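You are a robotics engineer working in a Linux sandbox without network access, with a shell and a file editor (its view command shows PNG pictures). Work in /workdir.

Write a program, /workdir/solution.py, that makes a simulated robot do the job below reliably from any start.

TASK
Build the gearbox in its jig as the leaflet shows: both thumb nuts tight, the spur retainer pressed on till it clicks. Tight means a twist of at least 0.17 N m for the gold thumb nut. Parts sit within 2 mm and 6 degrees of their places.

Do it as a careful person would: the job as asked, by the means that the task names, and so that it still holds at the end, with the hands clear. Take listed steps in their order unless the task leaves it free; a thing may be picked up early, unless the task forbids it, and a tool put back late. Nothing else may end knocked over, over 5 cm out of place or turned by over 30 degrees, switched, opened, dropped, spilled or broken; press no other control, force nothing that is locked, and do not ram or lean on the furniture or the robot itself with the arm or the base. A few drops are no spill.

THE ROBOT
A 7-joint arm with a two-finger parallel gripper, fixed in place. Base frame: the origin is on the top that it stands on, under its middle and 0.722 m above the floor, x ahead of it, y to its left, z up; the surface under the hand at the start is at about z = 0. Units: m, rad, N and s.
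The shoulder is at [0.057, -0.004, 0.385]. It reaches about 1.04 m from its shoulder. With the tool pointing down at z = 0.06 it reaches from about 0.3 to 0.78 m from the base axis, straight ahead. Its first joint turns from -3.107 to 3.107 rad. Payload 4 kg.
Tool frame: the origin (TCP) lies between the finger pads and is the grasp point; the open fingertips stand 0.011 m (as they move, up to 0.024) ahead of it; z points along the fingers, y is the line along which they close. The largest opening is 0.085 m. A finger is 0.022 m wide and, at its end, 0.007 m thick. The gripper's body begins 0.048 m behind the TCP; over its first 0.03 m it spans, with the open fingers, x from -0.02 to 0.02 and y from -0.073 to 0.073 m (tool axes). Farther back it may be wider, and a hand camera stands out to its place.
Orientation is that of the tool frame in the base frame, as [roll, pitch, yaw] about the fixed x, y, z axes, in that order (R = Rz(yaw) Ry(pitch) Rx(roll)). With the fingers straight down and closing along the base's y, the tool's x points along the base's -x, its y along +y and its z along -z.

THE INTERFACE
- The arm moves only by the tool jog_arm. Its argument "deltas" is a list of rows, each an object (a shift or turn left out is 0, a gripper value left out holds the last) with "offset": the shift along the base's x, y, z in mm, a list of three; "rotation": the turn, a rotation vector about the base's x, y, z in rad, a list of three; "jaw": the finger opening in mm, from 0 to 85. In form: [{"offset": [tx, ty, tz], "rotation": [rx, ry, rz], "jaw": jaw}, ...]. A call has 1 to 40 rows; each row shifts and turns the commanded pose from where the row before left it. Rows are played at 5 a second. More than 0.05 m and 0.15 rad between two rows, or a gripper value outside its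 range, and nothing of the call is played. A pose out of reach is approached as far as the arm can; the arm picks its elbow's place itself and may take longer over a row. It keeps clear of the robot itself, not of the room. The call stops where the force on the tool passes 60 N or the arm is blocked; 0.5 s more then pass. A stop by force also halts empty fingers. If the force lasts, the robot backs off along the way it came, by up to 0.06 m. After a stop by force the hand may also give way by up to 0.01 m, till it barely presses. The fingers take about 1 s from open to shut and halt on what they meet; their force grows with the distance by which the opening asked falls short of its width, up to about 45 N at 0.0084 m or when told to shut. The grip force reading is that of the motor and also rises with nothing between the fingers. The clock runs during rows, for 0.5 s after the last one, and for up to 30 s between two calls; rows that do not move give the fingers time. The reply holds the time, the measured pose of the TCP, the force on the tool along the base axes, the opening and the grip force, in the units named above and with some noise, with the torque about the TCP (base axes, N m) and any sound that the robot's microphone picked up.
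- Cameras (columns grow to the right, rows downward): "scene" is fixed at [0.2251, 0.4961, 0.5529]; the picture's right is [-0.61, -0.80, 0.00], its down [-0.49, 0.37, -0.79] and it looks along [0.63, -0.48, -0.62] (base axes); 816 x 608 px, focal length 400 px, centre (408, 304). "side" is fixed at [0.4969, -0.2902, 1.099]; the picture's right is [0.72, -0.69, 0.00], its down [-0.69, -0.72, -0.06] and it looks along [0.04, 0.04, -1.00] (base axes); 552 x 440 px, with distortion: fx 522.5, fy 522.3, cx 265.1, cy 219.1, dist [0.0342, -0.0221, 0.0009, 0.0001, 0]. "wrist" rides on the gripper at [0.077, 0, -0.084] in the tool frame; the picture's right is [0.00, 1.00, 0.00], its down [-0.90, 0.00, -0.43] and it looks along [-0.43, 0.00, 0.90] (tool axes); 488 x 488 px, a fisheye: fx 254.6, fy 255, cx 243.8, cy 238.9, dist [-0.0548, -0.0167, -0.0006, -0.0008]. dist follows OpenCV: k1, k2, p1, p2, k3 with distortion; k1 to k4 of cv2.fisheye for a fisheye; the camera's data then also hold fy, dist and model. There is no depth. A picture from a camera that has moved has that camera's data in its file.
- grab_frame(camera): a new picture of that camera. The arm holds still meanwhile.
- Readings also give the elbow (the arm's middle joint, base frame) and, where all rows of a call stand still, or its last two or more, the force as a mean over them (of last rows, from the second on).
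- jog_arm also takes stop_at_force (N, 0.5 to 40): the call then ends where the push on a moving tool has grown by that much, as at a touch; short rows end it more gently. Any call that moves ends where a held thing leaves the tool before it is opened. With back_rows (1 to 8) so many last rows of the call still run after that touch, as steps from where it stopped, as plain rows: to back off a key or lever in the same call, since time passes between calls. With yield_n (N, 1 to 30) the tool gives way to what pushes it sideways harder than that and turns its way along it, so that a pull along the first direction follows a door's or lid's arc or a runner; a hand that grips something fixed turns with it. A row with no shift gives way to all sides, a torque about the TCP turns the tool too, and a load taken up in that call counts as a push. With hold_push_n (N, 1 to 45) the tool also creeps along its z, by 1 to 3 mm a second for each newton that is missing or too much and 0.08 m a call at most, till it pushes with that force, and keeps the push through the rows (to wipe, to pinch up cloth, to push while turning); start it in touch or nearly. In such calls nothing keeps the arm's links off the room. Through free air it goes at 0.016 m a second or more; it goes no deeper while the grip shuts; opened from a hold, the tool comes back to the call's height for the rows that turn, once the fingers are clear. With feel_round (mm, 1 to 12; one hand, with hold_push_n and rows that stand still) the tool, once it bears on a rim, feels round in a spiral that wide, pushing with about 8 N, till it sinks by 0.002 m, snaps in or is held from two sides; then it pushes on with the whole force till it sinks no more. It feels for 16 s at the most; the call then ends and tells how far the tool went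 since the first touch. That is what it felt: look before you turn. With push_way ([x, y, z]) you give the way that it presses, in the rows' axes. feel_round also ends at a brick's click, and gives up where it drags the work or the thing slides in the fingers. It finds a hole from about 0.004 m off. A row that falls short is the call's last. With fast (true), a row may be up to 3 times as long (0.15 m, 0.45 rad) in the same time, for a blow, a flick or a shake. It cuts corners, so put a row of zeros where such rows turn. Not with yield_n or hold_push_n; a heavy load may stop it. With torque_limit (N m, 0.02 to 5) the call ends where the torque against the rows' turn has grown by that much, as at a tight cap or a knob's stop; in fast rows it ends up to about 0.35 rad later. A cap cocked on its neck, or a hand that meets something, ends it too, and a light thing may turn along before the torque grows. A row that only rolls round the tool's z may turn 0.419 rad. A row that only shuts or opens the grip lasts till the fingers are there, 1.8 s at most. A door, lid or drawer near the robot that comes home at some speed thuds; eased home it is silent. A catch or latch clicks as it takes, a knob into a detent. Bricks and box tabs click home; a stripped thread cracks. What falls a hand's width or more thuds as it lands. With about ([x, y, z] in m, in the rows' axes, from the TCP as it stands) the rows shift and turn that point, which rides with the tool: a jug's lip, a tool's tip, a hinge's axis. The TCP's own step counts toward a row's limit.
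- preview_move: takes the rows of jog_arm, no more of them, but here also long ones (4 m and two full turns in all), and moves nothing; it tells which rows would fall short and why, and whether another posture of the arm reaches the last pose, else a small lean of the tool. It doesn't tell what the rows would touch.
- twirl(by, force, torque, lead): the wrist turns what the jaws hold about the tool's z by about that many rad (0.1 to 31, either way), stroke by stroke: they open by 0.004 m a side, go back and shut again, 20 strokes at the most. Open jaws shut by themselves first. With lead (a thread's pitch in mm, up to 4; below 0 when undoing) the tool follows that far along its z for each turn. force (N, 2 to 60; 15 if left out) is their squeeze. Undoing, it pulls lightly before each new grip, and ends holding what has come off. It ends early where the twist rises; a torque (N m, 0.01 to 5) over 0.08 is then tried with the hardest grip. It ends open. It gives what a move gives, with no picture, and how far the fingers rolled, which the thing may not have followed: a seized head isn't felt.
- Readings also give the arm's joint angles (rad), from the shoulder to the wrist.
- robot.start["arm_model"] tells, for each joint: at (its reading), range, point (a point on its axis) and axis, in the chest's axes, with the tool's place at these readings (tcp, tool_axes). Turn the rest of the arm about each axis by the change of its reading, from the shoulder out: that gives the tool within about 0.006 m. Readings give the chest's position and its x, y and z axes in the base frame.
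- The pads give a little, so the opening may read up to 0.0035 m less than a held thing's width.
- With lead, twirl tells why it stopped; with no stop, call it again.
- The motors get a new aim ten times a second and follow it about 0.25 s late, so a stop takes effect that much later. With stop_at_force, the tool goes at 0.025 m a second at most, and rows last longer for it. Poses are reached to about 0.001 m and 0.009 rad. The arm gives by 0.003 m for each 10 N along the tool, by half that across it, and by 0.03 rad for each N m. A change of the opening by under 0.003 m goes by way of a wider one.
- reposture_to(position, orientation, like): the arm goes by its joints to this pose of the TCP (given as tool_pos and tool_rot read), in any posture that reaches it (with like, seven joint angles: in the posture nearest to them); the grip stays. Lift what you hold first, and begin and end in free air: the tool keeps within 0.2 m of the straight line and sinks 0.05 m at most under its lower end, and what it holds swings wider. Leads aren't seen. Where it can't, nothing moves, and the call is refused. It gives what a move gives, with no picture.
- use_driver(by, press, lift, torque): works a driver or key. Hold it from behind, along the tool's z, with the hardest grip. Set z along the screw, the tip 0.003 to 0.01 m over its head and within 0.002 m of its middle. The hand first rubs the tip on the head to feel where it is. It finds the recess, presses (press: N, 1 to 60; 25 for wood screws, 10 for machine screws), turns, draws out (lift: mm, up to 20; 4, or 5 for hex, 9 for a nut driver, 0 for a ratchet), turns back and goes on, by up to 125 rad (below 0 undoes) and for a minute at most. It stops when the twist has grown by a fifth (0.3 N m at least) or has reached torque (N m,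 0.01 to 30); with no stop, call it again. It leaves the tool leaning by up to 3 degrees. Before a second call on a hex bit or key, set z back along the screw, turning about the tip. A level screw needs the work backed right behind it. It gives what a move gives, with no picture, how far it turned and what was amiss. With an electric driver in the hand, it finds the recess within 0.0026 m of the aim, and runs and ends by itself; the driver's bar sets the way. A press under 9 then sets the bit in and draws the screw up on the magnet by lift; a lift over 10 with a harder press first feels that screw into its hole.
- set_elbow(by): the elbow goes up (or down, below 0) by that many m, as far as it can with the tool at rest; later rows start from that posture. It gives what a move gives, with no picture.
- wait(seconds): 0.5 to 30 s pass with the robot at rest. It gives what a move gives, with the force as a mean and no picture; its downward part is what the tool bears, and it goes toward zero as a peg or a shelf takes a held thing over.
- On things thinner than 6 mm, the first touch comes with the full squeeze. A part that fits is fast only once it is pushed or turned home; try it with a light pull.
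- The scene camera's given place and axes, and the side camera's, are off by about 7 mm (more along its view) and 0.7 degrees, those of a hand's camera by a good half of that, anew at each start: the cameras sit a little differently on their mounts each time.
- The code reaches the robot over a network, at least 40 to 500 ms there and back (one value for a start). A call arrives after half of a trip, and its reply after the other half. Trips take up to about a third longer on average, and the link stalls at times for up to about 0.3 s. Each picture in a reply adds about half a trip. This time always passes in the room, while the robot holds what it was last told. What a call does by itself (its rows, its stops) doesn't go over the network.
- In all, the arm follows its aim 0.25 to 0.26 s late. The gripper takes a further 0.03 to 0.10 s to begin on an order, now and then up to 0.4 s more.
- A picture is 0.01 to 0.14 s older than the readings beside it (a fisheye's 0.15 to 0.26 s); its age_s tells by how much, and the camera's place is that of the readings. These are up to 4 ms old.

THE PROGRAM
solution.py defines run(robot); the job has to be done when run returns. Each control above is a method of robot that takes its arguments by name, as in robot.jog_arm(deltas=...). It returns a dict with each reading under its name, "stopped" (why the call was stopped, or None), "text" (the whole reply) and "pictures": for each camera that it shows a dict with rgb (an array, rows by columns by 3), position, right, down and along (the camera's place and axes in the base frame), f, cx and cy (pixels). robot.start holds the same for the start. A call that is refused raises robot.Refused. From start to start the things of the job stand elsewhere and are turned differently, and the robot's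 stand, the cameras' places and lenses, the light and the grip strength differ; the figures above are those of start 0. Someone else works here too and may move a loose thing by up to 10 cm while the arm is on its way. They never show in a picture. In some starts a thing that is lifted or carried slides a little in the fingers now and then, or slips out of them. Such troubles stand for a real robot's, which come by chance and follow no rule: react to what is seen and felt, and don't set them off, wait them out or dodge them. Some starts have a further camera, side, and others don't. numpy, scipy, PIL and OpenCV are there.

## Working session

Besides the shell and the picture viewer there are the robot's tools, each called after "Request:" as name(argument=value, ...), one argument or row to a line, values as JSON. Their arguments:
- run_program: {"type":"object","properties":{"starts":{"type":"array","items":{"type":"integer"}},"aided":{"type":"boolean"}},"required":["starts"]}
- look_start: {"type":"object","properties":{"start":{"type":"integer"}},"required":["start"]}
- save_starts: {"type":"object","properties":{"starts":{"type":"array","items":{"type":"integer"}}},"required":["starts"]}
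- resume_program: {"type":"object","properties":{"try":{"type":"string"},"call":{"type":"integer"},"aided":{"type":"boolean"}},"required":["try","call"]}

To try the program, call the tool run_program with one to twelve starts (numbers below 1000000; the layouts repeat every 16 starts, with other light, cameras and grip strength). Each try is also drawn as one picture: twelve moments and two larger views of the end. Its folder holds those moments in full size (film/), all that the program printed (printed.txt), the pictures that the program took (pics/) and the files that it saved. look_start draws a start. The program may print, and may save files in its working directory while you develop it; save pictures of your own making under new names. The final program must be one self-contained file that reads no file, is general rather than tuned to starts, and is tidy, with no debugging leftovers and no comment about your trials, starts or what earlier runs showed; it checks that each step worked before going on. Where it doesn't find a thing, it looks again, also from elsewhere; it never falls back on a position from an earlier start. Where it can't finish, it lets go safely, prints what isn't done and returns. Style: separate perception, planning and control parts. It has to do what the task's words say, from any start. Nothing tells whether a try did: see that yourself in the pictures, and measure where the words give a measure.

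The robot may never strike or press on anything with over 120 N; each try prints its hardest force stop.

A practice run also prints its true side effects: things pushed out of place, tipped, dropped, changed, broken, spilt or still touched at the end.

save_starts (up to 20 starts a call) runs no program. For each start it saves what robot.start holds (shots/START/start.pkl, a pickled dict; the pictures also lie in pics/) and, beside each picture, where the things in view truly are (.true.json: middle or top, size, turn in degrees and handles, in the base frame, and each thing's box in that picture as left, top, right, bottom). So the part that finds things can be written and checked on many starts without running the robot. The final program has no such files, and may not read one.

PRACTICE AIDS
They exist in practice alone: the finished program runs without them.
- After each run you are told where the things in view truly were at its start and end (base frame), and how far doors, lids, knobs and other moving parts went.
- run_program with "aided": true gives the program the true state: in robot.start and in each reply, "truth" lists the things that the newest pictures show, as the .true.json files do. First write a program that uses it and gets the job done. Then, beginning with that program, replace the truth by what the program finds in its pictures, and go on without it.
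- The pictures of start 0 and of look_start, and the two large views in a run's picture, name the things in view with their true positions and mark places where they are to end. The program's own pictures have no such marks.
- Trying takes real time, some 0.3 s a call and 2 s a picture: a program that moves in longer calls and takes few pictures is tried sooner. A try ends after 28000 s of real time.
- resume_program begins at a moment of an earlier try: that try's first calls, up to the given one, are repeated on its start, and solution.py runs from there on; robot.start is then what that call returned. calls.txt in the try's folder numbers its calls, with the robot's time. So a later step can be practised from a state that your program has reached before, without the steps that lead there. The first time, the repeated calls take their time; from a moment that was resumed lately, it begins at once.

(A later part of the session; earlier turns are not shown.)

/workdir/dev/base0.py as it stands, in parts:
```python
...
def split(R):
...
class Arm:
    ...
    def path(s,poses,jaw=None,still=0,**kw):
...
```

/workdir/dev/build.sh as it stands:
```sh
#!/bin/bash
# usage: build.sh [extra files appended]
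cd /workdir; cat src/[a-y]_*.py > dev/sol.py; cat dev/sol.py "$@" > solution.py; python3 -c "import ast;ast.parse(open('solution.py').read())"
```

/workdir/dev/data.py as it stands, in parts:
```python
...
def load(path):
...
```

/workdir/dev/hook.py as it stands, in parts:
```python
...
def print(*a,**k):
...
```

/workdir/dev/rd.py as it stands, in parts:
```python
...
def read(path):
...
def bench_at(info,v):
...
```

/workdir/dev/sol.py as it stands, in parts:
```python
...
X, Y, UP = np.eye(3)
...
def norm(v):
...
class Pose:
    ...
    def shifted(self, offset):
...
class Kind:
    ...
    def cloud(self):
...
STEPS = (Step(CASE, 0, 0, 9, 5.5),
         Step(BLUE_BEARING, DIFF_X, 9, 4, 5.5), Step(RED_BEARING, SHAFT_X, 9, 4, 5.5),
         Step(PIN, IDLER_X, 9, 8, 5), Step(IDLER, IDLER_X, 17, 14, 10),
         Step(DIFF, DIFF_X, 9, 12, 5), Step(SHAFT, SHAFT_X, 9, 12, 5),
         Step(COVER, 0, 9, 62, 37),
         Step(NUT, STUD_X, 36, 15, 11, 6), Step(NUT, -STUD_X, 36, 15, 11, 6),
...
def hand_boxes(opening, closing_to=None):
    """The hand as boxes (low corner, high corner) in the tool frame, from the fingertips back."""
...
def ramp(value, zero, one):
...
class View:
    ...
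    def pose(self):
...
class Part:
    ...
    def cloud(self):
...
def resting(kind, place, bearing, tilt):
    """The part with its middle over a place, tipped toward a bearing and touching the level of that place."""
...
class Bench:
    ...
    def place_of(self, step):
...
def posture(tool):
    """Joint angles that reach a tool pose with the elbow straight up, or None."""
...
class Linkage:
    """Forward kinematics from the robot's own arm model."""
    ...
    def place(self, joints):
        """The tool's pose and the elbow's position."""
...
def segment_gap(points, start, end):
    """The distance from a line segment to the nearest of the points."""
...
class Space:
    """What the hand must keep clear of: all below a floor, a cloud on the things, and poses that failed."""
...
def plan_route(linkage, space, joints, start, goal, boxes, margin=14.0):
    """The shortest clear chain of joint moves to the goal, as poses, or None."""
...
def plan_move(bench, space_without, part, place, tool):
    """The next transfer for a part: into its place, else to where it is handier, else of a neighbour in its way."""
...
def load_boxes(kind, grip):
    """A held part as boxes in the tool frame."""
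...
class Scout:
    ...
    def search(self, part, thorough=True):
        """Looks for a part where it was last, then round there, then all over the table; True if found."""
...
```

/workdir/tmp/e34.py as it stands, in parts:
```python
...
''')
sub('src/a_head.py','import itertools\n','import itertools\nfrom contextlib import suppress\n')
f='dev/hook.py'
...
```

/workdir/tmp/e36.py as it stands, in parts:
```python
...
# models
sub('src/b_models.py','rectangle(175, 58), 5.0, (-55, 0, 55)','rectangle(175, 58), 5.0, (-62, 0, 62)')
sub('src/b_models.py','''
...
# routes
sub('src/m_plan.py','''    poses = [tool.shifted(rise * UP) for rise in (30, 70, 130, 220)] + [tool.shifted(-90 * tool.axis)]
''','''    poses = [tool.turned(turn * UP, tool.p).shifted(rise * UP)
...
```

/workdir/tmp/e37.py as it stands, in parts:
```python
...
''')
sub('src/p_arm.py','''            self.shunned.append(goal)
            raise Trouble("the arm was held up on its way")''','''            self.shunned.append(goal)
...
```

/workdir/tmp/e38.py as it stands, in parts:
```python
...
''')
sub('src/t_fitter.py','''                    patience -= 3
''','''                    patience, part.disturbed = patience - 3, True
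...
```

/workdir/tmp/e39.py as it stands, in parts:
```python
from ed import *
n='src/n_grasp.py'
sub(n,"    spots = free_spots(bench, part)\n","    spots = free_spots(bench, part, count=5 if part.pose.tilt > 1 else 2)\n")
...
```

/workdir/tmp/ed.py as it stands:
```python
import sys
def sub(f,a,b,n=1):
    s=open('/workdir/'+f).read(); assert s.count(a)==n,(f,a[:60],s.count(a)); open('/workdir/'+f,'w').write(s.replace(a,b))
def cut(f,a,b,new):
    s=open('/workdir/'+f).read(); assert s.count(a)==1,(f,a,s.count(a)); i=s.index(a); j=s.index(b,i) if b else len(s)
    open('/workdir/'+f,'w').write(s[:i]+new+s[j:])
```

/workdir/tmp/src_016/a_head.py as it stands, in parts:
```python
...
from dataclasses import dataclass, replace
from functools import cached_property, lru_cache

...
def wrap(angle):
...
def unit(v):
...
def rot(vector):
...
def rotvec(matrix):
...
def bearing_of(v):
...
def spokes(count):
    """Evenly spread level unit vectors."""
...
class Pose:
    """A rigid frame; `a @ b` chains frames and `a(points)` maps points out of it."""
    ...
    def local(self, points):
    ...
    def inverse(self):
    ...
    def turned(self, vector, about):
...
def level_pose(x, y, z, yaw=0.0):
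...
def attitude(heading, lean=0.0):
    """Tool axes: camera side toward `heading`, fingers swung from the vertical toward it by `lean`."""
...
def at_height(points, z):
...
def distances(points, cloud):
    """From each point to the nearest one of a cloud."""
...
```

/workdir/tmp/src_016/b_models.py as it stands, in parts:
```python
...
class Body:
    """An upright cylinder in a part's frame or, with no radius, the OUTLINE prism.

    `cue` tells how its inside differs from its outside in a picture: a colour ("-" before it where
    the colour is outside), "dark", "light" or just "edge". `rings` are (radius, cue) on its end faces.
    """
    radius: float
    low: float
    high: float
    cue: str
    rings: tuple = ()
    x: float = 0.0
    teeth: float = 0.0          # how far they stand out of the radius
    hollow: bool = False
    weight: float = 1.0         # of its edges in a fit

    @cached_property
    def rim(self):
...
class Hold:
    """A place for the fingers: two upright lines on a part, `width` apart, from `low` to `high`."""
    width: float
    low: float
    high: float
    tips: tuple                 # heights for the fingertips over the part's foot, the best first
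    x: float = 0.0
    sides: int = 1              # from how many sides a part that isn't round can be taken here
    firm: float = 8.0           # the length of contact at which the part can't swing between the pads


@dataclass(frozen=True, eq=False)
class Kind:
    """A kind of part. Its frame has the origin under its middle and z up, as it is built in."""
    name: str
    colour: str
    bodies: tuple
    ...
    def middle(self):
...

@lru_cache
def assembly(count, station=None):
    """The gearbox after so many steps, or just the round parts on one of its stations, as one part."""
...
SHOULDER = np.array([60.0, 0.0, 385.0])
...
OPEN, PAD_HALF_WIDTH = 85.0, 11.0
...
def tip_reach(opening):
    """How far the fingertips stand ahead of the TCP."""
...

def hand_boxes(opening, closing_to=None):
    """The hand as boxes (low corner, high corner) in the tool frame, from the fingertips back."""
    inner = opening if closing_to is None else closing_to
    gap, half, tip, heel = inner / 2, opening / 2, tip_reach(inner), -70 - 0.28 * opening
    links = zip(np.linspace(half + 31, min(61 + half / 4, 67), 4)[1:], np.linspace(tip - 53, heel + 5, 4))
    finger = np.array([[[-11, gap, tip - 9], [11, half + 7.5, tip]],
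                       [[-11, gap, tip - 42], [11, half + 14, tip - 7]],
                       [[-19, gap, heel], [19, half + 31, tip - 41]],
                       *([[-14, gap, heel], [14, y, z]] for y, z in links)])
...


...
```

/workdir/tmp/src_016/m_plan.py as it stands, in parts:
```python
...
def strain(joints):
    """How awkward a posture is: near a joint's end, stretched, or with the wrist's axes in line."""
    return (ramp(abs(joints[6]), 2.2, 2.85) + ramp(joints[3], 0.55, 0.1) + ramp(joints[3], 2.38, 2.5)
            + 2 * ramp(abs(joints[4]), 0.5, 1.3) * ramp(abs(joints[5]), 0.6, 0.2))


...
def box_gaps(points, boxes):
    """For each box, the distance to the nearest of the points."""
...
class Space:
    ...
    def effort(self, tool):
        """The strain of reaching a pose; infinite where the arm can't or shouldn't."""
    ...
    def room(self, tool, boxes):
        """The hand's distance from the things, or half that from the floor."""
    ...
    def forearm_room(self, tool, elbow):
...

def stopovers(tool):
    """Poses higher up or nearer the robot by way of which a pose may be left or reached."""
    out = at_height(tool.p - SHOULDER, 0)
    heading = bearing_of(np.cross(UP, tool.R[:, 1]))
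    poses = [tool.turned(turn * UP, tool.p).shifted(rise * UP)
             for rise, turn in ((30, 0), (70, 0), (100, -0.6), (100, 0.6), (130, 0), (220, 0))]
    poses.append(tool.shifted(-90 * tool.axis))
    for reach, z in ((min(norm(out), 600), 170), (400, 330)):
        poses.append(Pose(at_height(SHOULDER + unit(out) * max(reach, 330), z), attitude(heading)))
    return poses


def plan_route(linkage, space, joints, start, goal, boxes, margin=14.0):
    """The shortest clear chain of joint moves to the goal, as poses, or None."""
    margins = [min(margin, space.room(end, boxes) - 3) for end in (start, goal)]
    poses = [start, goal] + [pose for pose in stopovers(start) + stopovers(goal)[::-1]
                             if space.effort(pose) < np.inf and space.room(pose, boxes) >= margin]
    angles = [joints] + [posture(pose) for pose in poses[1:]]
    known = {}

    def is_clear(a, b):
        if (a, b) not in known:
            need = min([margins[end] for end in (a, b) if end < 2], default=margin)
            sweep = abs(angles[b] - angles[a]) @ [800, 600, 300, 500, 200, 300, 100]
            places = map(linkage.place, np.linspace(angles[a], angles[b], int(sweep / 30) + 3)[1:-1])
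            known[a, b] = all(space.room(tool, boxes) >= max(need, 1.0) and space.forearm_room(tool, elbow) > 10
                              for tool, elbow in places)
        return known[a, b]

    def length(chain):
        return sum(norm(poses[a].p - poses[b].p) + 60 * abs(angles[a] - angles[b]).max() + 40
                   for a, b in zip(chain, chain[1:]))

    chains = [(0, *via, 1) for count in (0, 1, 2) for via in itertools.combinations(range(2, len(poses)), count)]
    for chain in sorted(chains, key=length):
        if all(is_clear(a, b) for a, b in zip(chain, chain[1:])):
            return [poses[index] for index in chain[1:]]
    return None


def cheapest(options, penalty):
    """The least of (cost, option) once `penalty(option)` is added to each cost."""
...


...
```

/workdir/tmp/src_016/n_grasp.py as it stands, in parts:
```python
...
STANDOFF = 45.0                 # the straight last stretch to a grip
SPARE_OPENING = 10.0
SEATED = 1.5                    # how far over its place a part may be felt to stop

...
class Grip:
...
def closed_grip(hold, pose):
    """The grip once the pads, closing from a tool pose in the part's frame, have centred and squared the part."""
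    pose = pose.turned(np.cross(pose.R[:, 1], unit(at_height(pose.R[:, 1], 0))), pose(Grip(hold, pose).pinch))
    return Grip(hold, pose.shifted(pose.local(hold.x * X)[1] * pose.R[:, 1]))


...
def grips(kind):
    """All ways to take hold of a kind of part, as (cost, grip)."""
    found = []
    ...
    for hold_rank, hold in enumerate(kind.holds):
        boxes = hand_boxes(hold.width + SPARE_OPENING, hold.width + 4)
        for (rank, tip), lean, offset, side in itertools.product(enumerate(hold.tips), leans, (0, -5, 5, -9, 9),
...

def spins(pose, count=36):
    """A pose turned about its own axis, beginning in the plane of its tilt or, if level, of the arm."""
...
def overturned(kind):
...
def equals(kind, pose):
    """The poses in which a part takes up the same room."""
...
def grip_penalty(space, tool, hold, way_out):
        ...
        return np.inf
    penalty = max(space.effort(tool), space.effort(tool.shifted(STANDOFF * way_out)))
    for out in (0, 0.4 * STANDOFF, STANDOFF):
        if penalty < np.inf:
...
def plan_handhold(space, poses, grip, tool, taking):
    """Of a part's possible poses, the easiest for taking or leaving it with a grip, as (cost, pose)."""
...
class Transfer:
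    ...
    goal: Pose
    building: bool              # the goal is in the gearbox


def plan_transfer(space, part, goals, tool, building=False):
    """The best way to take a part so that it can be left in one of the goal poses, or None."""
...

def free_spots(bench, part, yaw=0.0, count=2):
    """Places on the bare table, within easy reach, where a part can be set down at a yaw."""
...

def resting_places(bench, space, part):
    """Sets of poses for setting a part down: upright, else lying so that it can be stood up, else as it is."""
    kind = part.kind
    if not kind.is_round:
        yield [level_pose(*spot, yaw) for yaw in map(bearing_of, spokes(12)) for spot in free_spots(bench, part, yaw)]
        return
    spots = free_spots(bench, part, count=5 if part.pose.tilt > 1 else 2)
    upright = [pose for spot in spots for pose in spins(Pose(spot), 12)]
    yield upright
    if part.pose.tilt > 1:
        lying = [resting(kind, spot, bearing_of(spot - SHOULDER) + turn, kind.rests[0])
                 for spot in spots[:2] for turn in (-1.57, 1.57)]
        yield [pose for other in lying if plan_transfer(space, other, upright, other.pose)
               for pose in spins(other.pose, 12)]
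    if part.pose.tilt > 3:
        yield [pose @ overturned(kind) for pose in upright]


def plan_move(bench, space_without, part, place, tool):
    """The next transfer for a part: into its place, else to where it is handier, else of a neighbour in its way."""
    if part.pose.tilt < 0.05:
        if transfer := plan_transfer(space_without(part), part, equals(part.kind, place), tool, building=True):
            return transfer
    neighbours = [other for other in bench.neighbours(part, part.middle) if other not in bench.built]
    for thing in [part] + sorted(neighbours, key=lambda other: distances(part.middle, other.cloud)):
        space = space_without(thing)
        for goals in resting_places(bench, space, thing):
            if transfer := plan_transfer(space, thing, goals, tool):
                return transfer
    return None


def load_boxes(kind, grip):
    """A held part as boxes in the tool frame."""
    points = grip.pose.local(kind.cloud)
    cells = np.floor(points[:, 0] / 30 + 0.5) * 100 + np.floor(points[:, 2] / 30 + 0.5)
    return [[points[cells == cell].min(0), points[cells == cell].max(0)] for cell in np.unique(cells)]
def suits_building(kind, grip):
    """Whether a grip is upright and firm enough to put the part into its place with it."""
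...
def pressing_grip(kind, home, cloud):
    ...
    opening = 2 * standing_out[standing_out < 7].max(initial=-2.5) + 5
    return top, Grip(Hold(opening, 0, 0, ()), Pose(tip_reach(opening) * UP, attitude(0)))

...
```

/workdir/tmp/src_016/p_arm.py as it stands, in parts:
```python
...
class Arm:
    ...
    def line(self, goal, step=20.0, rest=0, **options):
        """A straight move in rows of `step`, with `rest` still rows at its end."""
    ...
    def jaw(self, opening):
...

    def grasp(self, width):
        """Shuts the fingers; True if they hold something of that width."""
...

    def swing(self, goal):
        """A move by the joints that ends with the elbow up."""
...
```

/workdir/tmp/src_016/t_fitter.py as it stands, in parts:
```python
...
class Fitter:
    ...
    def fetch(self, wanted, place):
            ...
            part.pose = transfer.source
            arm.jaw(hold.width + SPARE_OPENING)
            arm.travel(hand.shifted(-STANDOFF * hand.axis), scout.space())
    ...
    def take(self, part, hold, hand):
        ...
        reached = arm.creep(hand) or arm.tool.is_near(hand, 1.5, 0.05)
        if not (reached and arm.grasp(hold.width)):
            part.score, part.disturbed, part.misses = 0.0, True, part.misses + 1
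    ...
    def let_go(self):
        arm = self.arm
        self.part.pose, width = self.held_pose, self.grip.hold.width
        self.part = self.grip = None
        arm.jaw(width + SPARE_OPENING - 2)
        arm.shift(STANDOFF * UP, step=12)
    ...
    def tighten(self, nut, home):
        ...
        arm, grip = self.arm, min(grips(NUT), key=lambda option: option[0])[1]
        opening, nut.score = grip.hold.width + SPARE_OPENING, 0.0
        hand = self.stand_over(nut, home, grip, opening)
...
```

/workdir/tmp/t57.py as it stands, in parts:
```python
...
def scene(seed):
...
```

```bash
cd /workdir && cat > tmp/t67.py <<'E'
import sys; sys.path.insert(0,'/workdir/dev')
from rd import *
import re
for s in (40,33,38,39,45,44):
    info,V=read(f'/workdir/runs/016_start{s}'); K=Linkage(info['start'])
    L=open(f'/workdir/runs/016_start{s}/log.txt').read().split('\n')
    for i,l in enumerate(L):
        if 'direct False' not in l or 'confirm True' not in L[i+1]: continue
        n=int(re.search(r'#(\d+)',L[i+1]).group(1)); ref=[x[30:90] for x in L[i+2:i+5] if 'REFUSED' in x][:1]
        B,_=bench_at(info,V[n]); B.gearbox=B.jig; p=min((p for p in B.parts if p.pose is not None),key=lambda p:norm(p.middle-V[n].tool(65*UP)))
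        t=plan_move(B,lambda w:Space(B.cloud(w)),p,B.place_of(STEPS[len(B.built)]),V[n-1].tool)
        a=(t.source@t.grip.pose).shifted(45*UP); b=(t.goal@t.grip.pose).shifted(35*UP)
        R=plan_route(K,Space(B.cloud(p)),posture(a),a,b,np.array([*hand_boxes(t.grip.hold.width),*load_boxes(p.kind,t.grip)]))
        o=[]
        for x,y in zip([a]+(R or []),R or []):
            P=np.array([K.place(q)[0].p for q in np.linspace(posture(x),posture(y),30)])
            o.append('%s dip %.0f dev %.0f'%(y.p.round(),min(x.p[2],y.p[2])-P[:,2].min(),max(segment_gap(q[None],x.p,y.p) for q in P)))
        print(s,n,p.kind.name,o,ref)
E
python3 tmp/t67.py
```

```text
40 53 gearbox case ['[354. 322.  69.] dip -0 dev 3'] []
40 67 idler pin ['[487. 211. 159.] dip -0 dev 5', '[559.  84.  69.] dip -0 dev 10'] []
40 70 idler pin ['[562.  68. 170.] dip -0 dev 40', '[616. 154.  63.] dip -0 dev 8'] []
40 76 idler pin ['[460.   2. 330.] dip -0 dev 48', '[493.   3. 128.] dip 49 dev 143', '[493.   3.  58.] dip -0 dev 2'] ['[0.4483563263883282, -0.02527775799018891, 0.130039999999999']
40 144 spur retainer ['[535.  53.  57.] dip 1 dev 12'] []
40 147 spur retainer ['[535.  53.  57.] dip -0 dev 1'] []
40 150 spur retainer ['[535.  52. 137.] dip -0 dev 1', '[535.  52. 170.] dip 67 dev 126', '[477.  -0.  60.] dip -0 dev 11'] []
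40 153 spur retainer ['[475.  31. 173.] dip -0 dev 4', '[605.  75. 128.] dip 53 dev 86', '[605.  75.  58.] dip -0 dev 1'] ['[0.6059483759022727, 0.07527179798576683, 0.1287680786335197']
33 48 idler pin ['[139. 508. 170.] dip -0 dev 48', '[320. 425. 129.] dip 51 dev 98', '[320. 425.  59.] dip -0 dev 2'] ['[0.31952699275125757, 0.425425392266031, 0.12980331512131255']
33 113 spur retainer ['[298. 373.  62.] dip 5 dev 23'] []
33 116 spur retainer ['[362. 384.  57.] dip -0 dev 2'] []
33 126 spur retainer ['[428. 345. 137.] dip -0 dev 2', '[388. 354. 160.] dip 62 dev 68', '[388. 354.  60.] dip -0 dev 8'] ['[0.3883174918121157, 0.35399750753397596, 0.1600750332378749']
33 129 spur retainer ['[430. 344. 137.] dip -0 dev 2', '[388. 354. 160.] dip 62 dev 68', '[388. 354.  60.] dip -0 dev 8'] ['[0.42979999999999924, 0.34259999999999935, 0.17] it found no']
33 132 spur retainer ['[429. 343. 137.] dip -0 dev 2', '[388. 354. 160.] dip 62 dev 69', '[388. 354.  60.] dip -0 dev 8'] ['[0.38763622426222305, 0.3545856502145008, 0.17] it found no ']
33 135 spur retainer ['[428. 342. 137.] dip -0 dev 2', '[388. 354. 160.] dip 63 dev 69', '[388. 354.  60.] dip -0 dev 8'] ['[0.38805277022020335, 0.3541500380464959, 0.1903002344241939']
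33 138 spur retainer ['[428. 341. 137.] dip -0 dev 2', '[388. 354. 160.] dip 63 dev 70', '[388. 354.  60.] dip -0 dev 8'] ['[0.38799602598010136, 0.3542374596696105, 0.2799396169105382']
33 141 spur retainer ['[428. 340. 137.] dip -0 dev 2', '[388. 354. 160.] dip 63 dev 70', '[388. 354.  60.] dip -0 dev 8'] ['[0.3535674088105939, 0.2716950063660225, 0.33] it found no w']
33 144 spur retainer ['[427. 341. 137.] dip -0 dev 2', '[388. 354. 160.] dip 63 dev 69', '[388. 354.  60.] dip -0 dev 8'] ['[0.3326709535799681, 0.2926611540225149, 0.33] it found no w']
33 147 spur retainer ['[428. 343. 137.] dip -0 dev 2', '[388. 354. 160.] dip 63 dev 69', '[388. 354.  60.] dip -0 dev 8'] []
38 43 idler pin ['[ 151. -593.  170.] dip -0 dev 109', '[  76. -476.   62.] dip -0 dev 12'] ['[0.15143028514238563, -0.592992835503753, 0.17] it found no ']
38 66 top shaft ['[ 290. -475.  170.] dip -0 dev 3', '[  63. -577.  180.] dip 84 dev 124', '[  63. -577.   80.] dip -0 dev 32'] ['[0.062236662170346346, -0.5468330012460212, 0.05205316411882']
39 33 gearbox case ['[446.  67.  99.] dip 1 dev 34', '[446.  67.  69.] dip -0 dev 2'] []
39 57 idler pin ['[351. 386. 100.] dip -0 dev 1', '[251. 367. 132.] dip 30 dev 118', '[251. 367.  62.] dip -0 dev 2'] []
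39 103 small red bearing ['[252. 353.  68.] dip 4 dev 9'] []
39 106 small red bearing ['[234. 366. 172.] dip -0 dev 4', '[490. 151. 277.] dip 35 dev 73', '[490. 151.  57.] dip -0 dev 18'] ['[0.49039458014815807, 0.15070107020925824, 0.276795883869740']
45 56 idler pin ['[365. 127. 170.] dip -0 dev 17', '[413. 271.  91.] dip 18 dev 88', '[413. 271.  61.] dip -1 dev 1'] []
45 72 top shaft ['[137. 386.  65.] dip -0 dev 9'] []
45 75 top shaft ['[286. 514. 170.] dip -0 dev 13', '[286. 514. 163.] dip 44 dev 135', '[286. 514.  93.] dip -0 dev 1'] ['[0.2856263645469074, 0.5135551367057738, 0.16272687406738498']
45 88 gold thumb nut ['[231. 441. 149.] dip 4 dev 143', '[202. 450.  64.] dip -1 dev 4'] []
45 95 gold thumb nut ['[231. 441. 149.] dip 2 dev 168', '[202. 450.  64.] dip -1 dev 4'] []
45 98 gold thumb nut ['[423. 290.  94.] dip 11 dev 102', '[423. 290.  64.] dip -1 dev 1'] []
45 109 gold thumb nut ['[419. 278. 199.] dip -0 dev 6', '[410. 307. 161.] dip 66 dev 68', '[410. 307.  61.] dip -0 dev 6'] []
45 112 gold thumb nut ['[432. 279. 170.] dip -1 dev 11', '[377. 426.  58.] dip -0 dev 36'] []
45 119 gold thumb nut ['[203. 438.  68.] dip 1 dev 24'] []
45 122 gold thumb nut ['[215. 431. 173.] dip -0 dev 8', '[416. 276. 190.] dip 81 dev 127', '[416. 276.  60.] dip -1 dev 6'] []
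44 67 gold thumb nut ['[ 112. -598.  170.] dip -0 dev 5', '[  -1. -407.   64.] dip 6 dev 48'] []
44 93 small red bearing ['[ 269. -351.   68.] dip -0 dev 6'] []
44 96 small red bearing ['[ 255. -355.  172.] dip -0 dev 5', '[  83. -448.  187.] dip 85 dev 98', '[  83. -448.   57.] dip -0 dev 7'] ['[0.08263673483564361, -0.4488760687531185, 0.185535655843973']
44 115 spur retainer [] []
44 118 spur retainer ['[ 320. -369.  137.] dip -0 dev 2', '[ 281. -306.  160.] dip 70 dev 86', '[ 281. -306.   60.] dip -0 dev 7'] []
44 121 spur retainer ['[ 320. -369.  137.] dip -0 dev 2', '[ 281. -306.  160.] dip 70 dev 86', '[ 281. -306.   60.] dip -0 dev 7'] []
44 124 spur retainer ['[ 320. -369.  137.] dip -0 dev 2', '[ 281. -306.  160.] dip 70 dev 86', '[ 281. -306.   60.] dip -0 dev 7'] []
44 127 spur retainer ['[ 320. -369.  137.] dip -0 dev 2', '[ 281. -306.  160.] dip 70 dev 86', '[ 281. -306.   60.] dip -0 dev 7'] []
44 130 spur retainer ['[ 319. -369.  137.] dip -0 dev 2', '[ 281. -306.  160.] dip 70 dev 86', '[ 281. -306.   60.] dip -0 dev 7'] []
44 133 spur retainer ['[ 319. -368.  137.] dip -0 dev 2', '[ 281. -306.  160.] dip 70 dev 86', '[ 281. -306.   60.] dip -0 dev 7'] []
44 136 spur retainer ['[ 320. -369.  137.] dip -0 dev 2', '[ 281. -306.  160.] dip 70 dev 86', '[ 281. -306.   60.] dip -0 dev 7'] []
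44 139 spur retainer ['[ 320. -369.  137.] dip -0 dev 2', '[ 281. -306.  160.] dip 70 dev 86', '[ 281. -306.   60.] dip -0 dev 7'] []
44 142 spur retainer ['[ 320. -369.  137.] dip -0 dev 2', '[ 281. -306.  160.] dip 70 dev 86', '[ 281. -306.   60.] dip -0 dev 7'] []
44 145 spur retainer ['[ 320. -369.  137.] dip -0 dev 2', '[ 281. -306.  160.] dip 70 dev 86', '[ 281. -306.   60.] dip -0 dev 7'] []
44 148 spur retainer ['[ 319. -369.  137.] dip -0 dev 2', '[ 281. -306.  160.] dip 70 dev 86', '[ 281. -306.   60.] dip -0 dev 7'] []
```

```bash
cd /workdir/tmp && cat > e40.py <<'E'
from ed import *
# ---- routes
cut('src/m_plan.py','def stopovers(tool):','def cheapest','''def stopovers(tool):
    """Poses higher up, more upright or nearer the robot by way of which a pose may be left or reached."""
    out, upright = at_height(tool.p - SHOULDER, 0), attitude(bearing_of(np.cross(UP, tool.R[:, 1])))
    righting = rotvec(upright @ tool.R.T)
    changes = [(rise, 0 * UP) for rise in (30, 70, 130, 220)] + [(100, -0.6 * UP), (100, 0.6 * UP)]
    changes += [(rise, share * righting) for rise, share in ((60, 0.25), (150, 0.5), (240, 0.75)) if norm(righting) > 0.5]
    return ([tool.shifted(-90 * tool.axis)] + [tool.turned(turn, tool.p).shifted(rise * UP) for rise, turn in changes]
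            + [Pose(at_height(SHOULDER + unit(out) * reach, z), upright)
               for reach, z in ((np.clip(norm(out), 330, 600), 170), (400, 330))])


def plan_route(linkage, space, joints, start, goal, boxes, margin=14.0):
    """The shortest chain of joint moves to the goal that keep clear and near their straight lines, or None."""
    margins = [min(margin, space.room(end, boxes) - 3) for end in (start, goal)]
    between = (joints[0] + posture(goal)[0]) / 2
    midway = Pose(at_height(SHOULDER + 400 * rot(between * UP) @ X, 330), attitude(between))
    poses = [start, goal] + [pose for pose in [*stopovers(start), midway, *stopovers(goal)[::-1]]
                             if space.effort(pose) < np.inf and space.room(pose, boxes) >= margin]
    angles = [joints] + [posture(pose) for pose in poses[1:]]

    @cache
    def is_clear(a, b):
        need = min([margins[end] for end in (a, b) if end < 2], default=margin)
        sweep, ends = abs(angles[b] - angles[a]) @ [800, 600, 300, 500, 200, 300, 100], (poses[a].p, poses[b].p)
        places = map(linkage.place, np.linspace(angles[a], angles[b], int(sweep / 30) + 3)[1:-1])
        return all(tool.p[2] > np.minimum(*ends)[2] - 35 and segment_gap(tool.p[None], *ends) < 180
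                   and space.room(tool, boxes) >= max(need, 1.0) and space.forearm_room(tool, elbow) > 10
                   for tool, elbow in places)

    @cache
    def length(a, b):
        return norm(poses[a].p - poses[b].p) + 60 * abs(angles[a] - angles[b]).max() + 40

    chains = [list(zip((0, *via), (*via, 1))) for count in range(4)
              for via in itertools.combinations(range(2, len(poses)), count)]
    for moves in sorted(chains, key=lambda moves: sum(length(*move) for move in moves)):
        if all(is_clear(*move) for move in moves):
            return [poses[end] for _, end in moves]
    return None


''')
sub('src/a_head.py','import cached_property, lru_cache','import cache, cached_property, lru_cache')
sub('src/m_plan.py','''    """How awkward a posture is: near a joint's end, stretched, or with the wrist's axes in line."""
    return (ramp(abs(joints[6]), 2.2, 2.85) + ramp(joints[3], 0.55, 0.1) + ramp(joints[3], 2.38, 2.5)
            + 2 * ramp(abs(joints[4]), 0.5, 1.3) * ramp(abs(joints[5]), 0.6, 0.2))''','''    """How awkward a posture is: near a joint's end, stretched, or with the wrist swung sideways."""
    return (ramp(abs(joints[6]), 2.2, 2.85) + ramp(joints[3], 0.55, 0.1) + ramp(joints[3], 2.38, 2.5)
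            + ramp(abs(joints[4]), 0.5, 1.3) * (1 + 2 * ramp(abs(joints[5]), 0.6, 0.2)))''')
# ---- pinches
sub('src/b_models.py','''    low: float
    high: float
    tips: tuple                 # heights''','''    low: float = 0.0
    high: float = 0.0
    tips: tuple = ()            # heights''')
sub('src/b_models.py','''can't swing between the pads

''','''can't swing between the pads
    loose: bool = False         # a pinch across the part as it lies, which may turn it

    @property
    def opening(self):
        return self.width + (6 if self.loose else 10)

''')
sub('src/b_models.py','def hand_boxes(','@lru_cache\ndef hand_boxes(')
sub('src/n_grasp.py','SPARE_OPENING = 10.0\n','')
sub('src/n_grasp.py','hold.width + SPARE_OPENING','hold.opening',2)
sub('src/t_fitter.py','arm.jaw(hold.width + SPARE_OPENING)','arm.jaw(hold.opening)',2)
sub('src/t_fitter.py','grip.hold.width + SPARE_OPENING','grip.hold.opening')
sub('src/t_fitter.py','''self.part.pose, width = self.held_pose, self.grip.hold.width''','''self.part.pose, hold = self.held_pose, self.grip.hold''')
sub('src/t_fitter.py','arm.jaw(width + SPARE_OPENING - 2)','arm.jaw(hold.opening - 2)')
sub('src/t_fitter.py','arm.grasp(hold.width)','arm.grasp(hold)')
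cut('src/p_arm.py','    def grasp(','    def swing','''    def grasp(self, hold):
        """Shuts the fingers; True if they meet something of the hold's width."""
        self.jaw(0)
        if (4 if hold.loose else hold.width - 4) < self.opening < hold.width + 2.5:
            self.held_width = min(self.opening, 8) if hold.loose else hold.width
        return bool(self.held_width)

''')
sub('src/n_grasp.py','''squared the part."""
''','''squared the part."""
    if hold.loose:
        return Grip(hold, pose)
''')
sub('src/n_grasp.py','Hold(opening, 0, 0, ())','Hold(opening)')
sub('src/n_grasp.py','''def spins(''','''def pinches(part):
    """Ways to pinch a part just as it lies, only to get it out of a tight spot, as (cost, grip)."""
    found, cloud = [], part.cloud
    tips = sorted({cloud[:, 2].min() + 1.5, max(part.middle[2] - 4, cloud[:, 2].min() + 1.5)})
    for way, lean, offset, tip in itertools.product(spokes(24), (0, -0.3, 0.3, -0.6, 0.6), (0, -7, 7), tips):
        tool = Pose(part.middle, attitude(bearing_of(part.pose.axis) + bearing_of(way), lean))
        tool = tool.shifted(offset * tool.R[:, 0])
        depth = (tool.p[2] - PAD_HALF_WIDTH * abs(np.sin(lean)) - tip) / np.cos(lean)
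        x, y, z = tool.local(cloud).T
        if depth > 1.5 and (between := y[(abs(x) < PAD_HALF_WIDTH) & (z < depth)]).size:
            hold = Hold(np.ptp(between).round(), loose=True)
            tool = Pose(tool([0, between.min() + hold.width / 2, depth - tip_reach(hold.width)]), tool.R)
            if hold.opening < 75 and box_gaps(tool.local(cloud), hand_boxes(hold.opening)).min() > 1.5:
                found.append((hold.width / 10 + 2.5 * abs(lean) + 0.08 * abs(offset),
                              Grip(hold, part.pose.inverse() @ tool)))
    return found


def spins(''')
cut('src/n_grasp.py','def plan_transfer(','def free_spots','''def plan_transfer(space, part, options, goals, tool):
    """The best way to take a part with one of the grips so that it can be left in one of the goal poses, or None."""
    sources, transfers = equals(part.kind, part.pose), {}
    if part.kind.reversible and part.pose.tilt > 1:
        sources += spins(part.pose @ overturned(part.kind))

    def penalty(grip):
        taking, source = plan_handhold(space, [part.pose] if grip.hold.loose else sources, grip, tool, True)
        if source is None:
            return np.inf
        leaving, goal = plan_handhold(space, goals, grip, source @ grip.pose, False)
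        transfers[grip] = Transfer(part, grip, source, goal)
        return 0.4 * (taking + leaving)

    return transfers.get(cheapest(options, penalty)[1]) if goals else None


''')
sub('src/n_grasp.py','    building: bool              #','    building: bool = False      #')
cut('src/n_grasp.py','def resting_places(','def load_boxes','''def resting_places(bench, space, part):
    """Sets of poses for setting a part down: upright, then ever more tipped but so that it can be righted."""
    kind = part.kind
    if not kind.is_round:
        yield [level_pose(*spot, yaw) for yaw in map(bearing_of, spokes(12)) for spot in free_spots(bench, part, yaw)]
        return
    spots = free_spots(bench, part, count=5 if part.pose.tilt > 1 else 2)
    handy = [pose for spot in spots for pose in spins(Pose(spot), 12)]
    yield handy
    for tilt in sorted(tilt for tilt in kind.rests if tilt < part.pose.tilt + 0.3 and part.pose.tilt > 1):
        lying = [resting(kind, spot, bearing_of(spot - SHOULDER) + bearing_of(way), tilt)
                 for spot in spots for way in spokes(4)]
        rightable = (other.pose for other in lying if plan_transfer(space, other, grips(kind), handy, other.pose))
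        poses = [pose for found in itertools.islice(rightable, 8) for pose in spins(found, 12)]
        yield poses
        handy = handy + poses


def plan_move(bench, space_without, part, place, tool):
    """The next transfer for a part: into its place, else to where it is handier, else of a neighbour in its way."""
    if part.pose.tilt < 0.05:
        firm = [option for option in grips(part.kind) if suits_building(part.kind, option[1])]
        if transfer := plan_transfer(space_without(part), part, firm, equals(part.kind, place), tool):
            return replace(transfer, building=True)
    neighbours = [other for other in bench.neighbours(part, part.middle) if other not in bench.built]
    for thing in [part] + sorted(neighbours, key=lambda other: distances(part.middle, other.cloud)):
        space = space_without(thing)
        for goals in resting_places(bench, space, thing):
            if transfer := plan_transfer(space, thing, grips(thing.kind), goals, tool):
                return transfer
        if transfer := plan_transfer(space, thing, pinches(thing), goals, tool):
            return transfer
    return None


''')
E
python3 e40.py; cd ..; dev/build.sh; python3 --version; cat > tmp/t57b.py <<'E'
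# planner-level drop test with routes: python3 tmp/t57b.py from to | list
import sys; sys.path.insert(0,'/workdir/tmp')
from t57 import *
K=Linkage(pickle.load(open('shots/0/start.pkl','rb')))
seeds=range(int(sys.argv[1]),int(sys.argv[2])) if ',' not in sys.argv[1] else eval(sys.argv[1]); n=0
for seed in seeds:
    r,B,p,place,k=scene(seed); t0=time.time(); o=[]; bad=False
    desc='%d %s step %d %s t%.0f at %s dir %.0f r%.0f'%(seed,r[9:],k,p.kind.name,np.degrees(p.pose.tilt),B.jig.local(p.middle).round(),np.degrees(wrap(bearing_of(p.pose.axis)-B.jig.yaw)),norm((p.middle-SHOULDER)[:2]))
    for i in range(6):
        tool=Pose(p.middle+130*UP,attitude(bearing_of(p.middle-SHOULDER)))
        if posture(tool) is None or Space(B.cloud()).room(tool,hand_boxes(40))<14: tool=Pose(B.jig.p+180*UP,attitude(bearing_of(B.jig.p-SHOULDER)))
        t=plan_move(B,lambda w:Space(B.cloud(w)),p,place,tool)
        if t is None: break
        h=t.source@t.grip.pose; a=h.shifted(45*UP); b=(t.goal@t.grip.pose).shifted((STEPS[k].entry+20 if t.building else 35)*UP)
        if posture(a) is None: a=h.shifted(-45*h.axis)
        R1=plan_route(K,Space(B.cloud()),posture(tool),tool,h.shifted(-45*h.axis),hand_boxes(t.grip.hold.opening))
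        R2=plan_route(K,Space(B.cloud(t.part)),posture(a),a,b,np.array([*hand_boxes(t.grip.hold.width),*load_boxes(t.part.kind,t.grip)]))
        R3=plan_route(K,Space(B.cloud(t.part)),posture(b),b,tool,hand_boxes(t.grip.hold.opening))
        bad|=not (R1 and R2 and R3)
        o.append('%s%s>%.0f l%.0f/%.0f sw%.1f/%.1f R%s'%('' if t.part is p else 'other','pinch%d'%t.grip.hold.width if t.grip.hold.loose else '',np.degrees(t.goal.tilt),180-np.degrees(h.tilt),180-np.degrees(b.tilt),posture(h)[4],posture(b)[4],''.join(str(len(x or [])) for x in (R1,R2,R3))))
        if t.building: break
        t.part.pose=t.goal
    n+=1
    if bad or not (t and t.building) or len(o)>3 or ',' in sys.argv[1]: print('ROUTE' if bad else 'OK  ' if t and t.building else 'FAIL',desc,' | '.join(o),'%.0fs'%(time.time()-t0),flush=True)
print('done',n)
E
(python3 tmp/t57b.py 12,22,44,45,48,57 > tmp/o1.txt 2>&1 & python3 tmp/t57b.py 88,94,124,135,143,187 > tmp/o2.txt 2>&1; wait); cat tmp/o1.txt tmp/o2.txt
```

```text
Python 3.13.15
OK   12 28 step 3 idler pin t90 at [-76. -28.   4.] dir -29 r477 pinch21>90 l0/0 sw-0.0/-0.0 R121 | >0 l30/60 sw-0.7/-0.0 R133 | >0 l0/0 sw-0.0/-0.0 R111 35s
OK   22 1 step 5 differential gear t128 at [200.  32.  11.] dir -99 r748 >24 l58/46 sw-1.2/-0.0 R221 | >0 l4/20 sw-0.0/-0.0 R111 | >0 l0/0 sw-0.0/-0.0 R121 6s
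OK   44 31 step 1 large blue bearing t90 at [-128.  -15.    2.] dir -167 r399 >90 l22/10 sw0.3/-0.0 R111 | >0 l35/55 sw-0.0/-0.6 R122 | >0 l0/0 sw-0.0/-0.0 R111 20s
OK   45 6 step 8 gold thumb nut t180 at [105.  13.   5.] dir 17 r614 pinch22>180 l0/0 sw-0.0/-0.0 R132 | >90 l60/30 sw-1.5/0.8 R221 | >0 l25/65 sw-0.9/-0.0 R132 | >0 l0/0 sw-0.0/-0.0 R111 21s
OK   48 2 step 5 differential gear t128 at [159.  42.  11.] dir -103 r782 >24 l38/69 sw-0.7/-0.6 R231 | >0 l24/0 sw0.8/-0.0 R111 | >0 l0/0 sw-0.0/-0.0 R121 6s
OK   57 0 step 10 large blue bearing t90 at [-21. -39.  14.] dir -38 r524 pinch8>90 l0/0 sw-0.0/-0.0 R111 | >0 l35/55 sw-0.8/-0.9 R132 | >0 l0/0 sw-0.0/-0.0 R111 43s
done 6
OK   88 27 step 3 idler pin t90 at [97. 14.  4.] dir 107 r698 other>0 l15/30 sw-0.3/-0.7 R132 | pinch22>90 l0/0 sw-0.0/-0.0 R121 | >0 l40/50 sw-0.8/-0.8 R132 | >0 l0/0 sw-0.0/-0.0 R121 54s
OK   94 0 step 3 idler pin t90 at [-35.  32.   4.] dir -112 r544 pinch11>90 l0/0 sw-0.0/-0.0 R111 | >0 l60/30 sw-0.9/0.4 R231 | >0 l0/0 sw-0.0/-0.0 R111 30s
OK   124 6 step 11 small red bearing t90 at [-52. -31.  11.] dir 154 r451 pinch12>90 l0/0 sw-0.0/-0.0 R121 | >0 l25/65 sw0.9/-0.0 R132 | >0 l0/0 sw-0.0/-0.0 R111 46s
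ROUTE 135 25 step 8 gold thumb nut t180 at [90. 62. -7.] dir 149 r341 pinch22>180 l0/0 sw-0.0/-0.0 R111 | >90 l60/30 sw-1.4/-0.6 R031 | >0 l25/65 sw0.6/0.9 R133 | >0 l0/0 sw-0.0/-0.0 R111 17s
OK   143 6 step 6 top shaft t99 at [24. 62.  0.] dir -5 r551 pinch48>99 l17/17 sw0.4/0.1 R111 | >0 l19/80 sw-0.8/-0.0 R133 | >0 l0/0 sw-0.0/-0.0 R121 15s
OK   187 28 step 3 idler pin t90 at [-14. -38.   4.] dir -24 r536 pinch22>90 l0/0 sw-0.0/-0.0 R111 | >0 l40/50 sw-0.0/-0.0 R132 | >0 l0/0 sw-0.0/-0.0 R111 32s
done 6
```

```bash
cd /workdir/tmp && cat > e41.py <<'E'
from ed import *
sub('src/n_grasp.py','''    penalty = max(space.effort(tool), space.effort(tool.shifted(STANDOFF * way_out)))
''','''    penalty = max(space.effort(tool), space.effort(tool.shifted(STANDOFF * way_out))) + 8 * ramp(tool.tilt, 2.15, 1.6)
''')
E
python3 e41.py; cd ..; dev/build.sh; (timeout 570 python3 tmp/t57b.py 200 330 > tmp/o1.txt 2>&1 & timeout 570 python3 tmp/t57b.py 400 530 > tmp/o2.txt 2>&1; wait); cat tmp/o1.txt tmp/o2.txt | sed 's/sw-0.0\/-0.0//g' | cut -c1-260
```

```text
FAIL 200 0 step 9 gold thumb nut t0 at [287. 268.  -5.] dir 45 r942  1s
OK   204 1 step 8 gold thumb nut t180 at [97. 66. -7.] dir -26 r669 pinch22>180 l0/0  R122 | >90 l60/30 sw0.9/-0.7 R331 | >0 l25/65 sw0.6/-0.0 R122 | >0 l0/0  R111 18s
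ROUTE 218 28 step 14 spur retainer t180 at [-227.    8.   -5.] dir -94 r345 >90 l60/30 sw1.3/0.8 R001 | >0 l30/60 sw-0.9/-0.0 R122 | >0 l0/0  R121 12s
ROUTE 249 31 step 14 spur retainer t180 at [-161.  -43.   -5.] dir -177 r356 >90 l60/30 sw-1.3/-0.8 R001 | >0 l30/60 sw0.9/-0.0 R122 | >0 l0/0  R111 13s
OK   251 2 step 8 gold thumb nut t180 at [65. 46.  5.] dir 115 r693 pinch22>180 l0/0  R121 | >90 l60/30 sw0.9/0.7 R331 | >0 l30/60 sw-0.8/-1.0 R133 | >0 l0/0  R121 20s
FAIL 280 24 step 14 spur retainer t90 at [-40. -33.   8.] dir 119 r377  17s
OK   304 1 step 8 gold thumb nut t180 at [110.  24.   5.] dir 11 r663 pinch22>180 l0/0  R121 | >90 l60/30 sw0.6/0.7 R332 | >0 l30/60 sw-0.8/-0.0 R122 | >0 l0/0  R111 23s
ROUTE 417 7 step 14 spur retainer t0 at [-29. -31.   7.] dir -0 r439 >0 l10/10 sw-0.7/-0.4 R201 9s
ROUTE 419 1 step 14 spur retainer t180 at [-206.   -5.   -5.] dir 44 r374 >90 l60/30 sw1.3/0.8 R001 | >0 l30/60 sw-0.8/0.9 R132 | >0 l0/0  R111 14s
OK   426 2 step 8 gold thumb nut t180 at [101.  63.  -7.] dir -111 r731 pinch22>180 l0/0  R121 | >90 l60/30 sw0.9/0.7 R231 | >0 l30/60 sw-0.8/-1.0 R133 | >0 l0/0  R121 16s
OK   429 2 step 8 gold thumb nut t180 at [75. 44.  5.] dir 26 r702 pinch22>180 l0/0  R121 | >90 l60/30 sw0.9/0.7 R331 | >0 l30/60 sw-0.8/-1.0 R133 | >0 l0/0  R121 21s
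OK   439 25 step 14 spur retainer t180 at [-88. -65.  -5.] dir -52 r386 >180 l40/40 sw1.4/0.5 R111 | >90 l60/30 sw0.5/-0.7 R121 | >0 l60/30 sw0.9/-0.4 R231 | >0 l0/0  R111 19s
ROUTE 467 7 step 7 gearbox cover t0 at [-148.  170.    2.] dir -0 r520 >0 l20/20 sw-0.0/0.9 R101 0s
OK   509 13 step 5 differential gear t128 at [175. -73.  11.] dir -128 r183 >128 l39/39 sw0.6/0.3 R131 | >24 l58/50 sw0.8/-0.4 R231 | >0 l24/0 sw0.7/-0.0 R111 | >0 l0/0  R121 15s
ROUTE 511 1 step 14 spur retainer t180 at [-300.  -19.   -5.] dir -11 r295 >180 l40/40 sw-0.1/-0.0 R121 | >90 l60/30 sw1.0/0.8 R201 | >0 l30/60 sw-0.8/0.9 R132 | >0 l0/0  R111 20s
done 130
```

```bash
cd /workdir && cat > tmp/t68.py <<'E'
import sys; sys.path.insert(0,'/workdir/tmp')
from t57 import *
K=Linkage(pickle.load(open('shots/0/start.pkl','rb')))
for seed in eval(sys.argv[1]):
    r,B,p,place,k=scene(seed); tool=Pose(p.middle+130*UP,attitude(bearing_of(p.middle-SHOULDER)))
    t=plan_move(B,lambda w:Space(B.cloud(w)),p,place,tool)
    h=t.source@t.grip.pose; a=h.shifted(45*UP); sp=Space(B.cloud(p)); bx=np.array([*hand_boxes(t.grip.hold.width),*load_boxes(t.part.kind,t.grip)])
    b=(t.goal@t.grip.pose).shifted((STEPS[k].entry+20 if t.building else 35)*UP)
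    print(seed,posture(a),sp.room(a,bx),sp.room(h.shifted(-45*h.axis),bx),'goal',posture(b),sp.room(b,bx))
    for s in stopovers(a):
        q=posture(s)
        if q is None: print(None); continue
        P=[K.place(x)[0] for x in np.linspace(posture(a),q,30)]
        print(s.p.round(),q,'room %.0f eff %.1f'%(sp.room(s,bx),sp.effort(s)),'dip %.0f'%(a.p[2]-min(x.p[2] for x in P)),'dev %.0f'%max(segment_gap(x.p[None],a.p,s.p) for x in P),'minroom %.0f'%min(sp.room(x,bx) for x in P))
E
python3 tmp/t68.py 218,417,467
```

```text
218 [-2.11  1.36  0.    2.43  1.31 -1.1   0.73] 19.099410155171118 7.8494101551711175 goal [-1.07  0.94  0.    1.98  0.85  0.65  0.35] 14.538721378057527
None
[ 187. -307.   97.] [-2.11  1.27  0.    2.48  1.32 -1.09  0.69] room 27 eff 1.8 dip -0 dev 1 minroom 19
None
None
None
None
None
None
[ 187. -307.  217.] [-1.62  0.33  0.    2.48 -1.35  0.49  2.45] room 30 eff 2.7 dip 61 dev 221 minroom -15
[ 187. -307.  307.] [-1.37  0.08  0.    2.17 -0.31  0.75  1.13] room 30 eff 0.0 dip 44 dev 194 minroom -7
[ 187. -307.  170.] [-1.18  0.47  0.    2.21 -0.    0.47  0.73] room 30 eff 0.0 dip 59 dev 115 minroom -14
[ 213. -369.  330.] [-1.18  0.29  0.    1.77 -0.    1.08  0.73] room 30 eff 0.0 dip 72 dev 213 minroom -21
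417 [ 0.5   0.78  0.    1.99 -0.5   0.34  1.66] 0.0 2.191597 goal [ 0.57  0.69  0.    1.93 -0.35  0.48  1.49] 18.366598
[415. 236. 174.] [ 0.47  0.57  0.    1.97 -0.31  0.56  1.49] room 30 eff 0.0 dip -1 dev 5 minroom 0
[413. 251. 116.] [ 0.5   0.71  0.    1.99 -0.41  0.41  1.56] room 14 eff 0.0 dip -1 dev 2 minroom 0
[413. 251. 156.] [ 0.5   0.62  0.    1.97 -0.33  0.51  1.48] room 30 eff 0.0 dip -1 dev 4 minroom 0
[413. 251. 216.] [ 0.5   0.5   0.    1.92 -0.26  0.68  1.39] room 30 eff 0.0 dip -1 dev 9 minroom 0
[413. 251. 306.] [ 0.5   0.35  0.    1.79 -0.2   0.95  1.3 ] room 30 eff 0.0 dip -1 dev 22 minroom 0
[413. 251. 186.] [ 0.56  0.52  0.    2.02 -0.2   0.46  0.71] room 30 eff 0.0 dip -1 dev 5 minroom 0
[413. 251. 186.] [ 0.5   0.6   0.    1.84 -0.25  0.76  1.98] room 30 eff 0.0 dip -1 dev 10 minroom 0
[413. 251. 170.] [ 0.62  0.61  0.    1.88 -0.    0.65  1.07] room 30 eff 0.0 dip -1 dev 13 minroom 0
[386. 232. 330.] [ 0.62  0.29  0.    1.77 -0.    1.08  1.07] room 30 eff 0.0 dip -1 dev 32 minroom 0
467 [ 1.11  0.87  0.    1.91 -0.    0.02  0.01] 0.0 0.0 goal [ 0.79  0.72  0.    1.96  0.87  0.32 -1.6 ] 13.082616
[288. 456. 156.] [ 1.11  0.64  0.    2.   -0.    0.16  0.01] room 30 eff 0.0 dip -0 dev 2 minroom 0
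[301. 484. 102.] [ 1.11  0.8   0.    1.91 -0.    0.09  0.01] room 1 eff 0.0 dip -0 dev 1 minroom 0
[301. 484. 142.] [ 1.11  0.71  0.    1.9  -0.    0.18  0.01] room 20 eff 0.0 dip -0 dev 1 minroom 0
[301. 484. 202.] [ 1.11  0.59  0.    1.86 -0.    0.34  0.01] room 30 eff 0.0 dip -0 dev 4 minroom 0
[301. 484. 292.] [ 1.11  0.44  0.    1.75 -0.    0.6   0.01] room 30 eff 0.0 dip -0 dev 14 minroom 0
[301. 484. 172.] [ 1.24  0.68  0.    1.81  0.55  0.45 -1.2 ] room 30 eff 0.1 dip -0 dev 17 minroom 0
[301. 484. 172.] [ 0.98  0.68  0.    1.8  -0.55  0.46  1.21] room 30 eff 0.1 dip -0 dev 16 minroom 0
[301. 484. 170.] [ 1.11  0.79  0.    1.48 -0.    0.88  0.01] room 30 eff 0.0 dip -0 dev 7 minroom 0
[239. 358. 330.] [ 1.11  0.29  0.    1.77 -0.    1.08  0.01] room 30 eff 0.0 dip -0 dev 18 minroom 0
```

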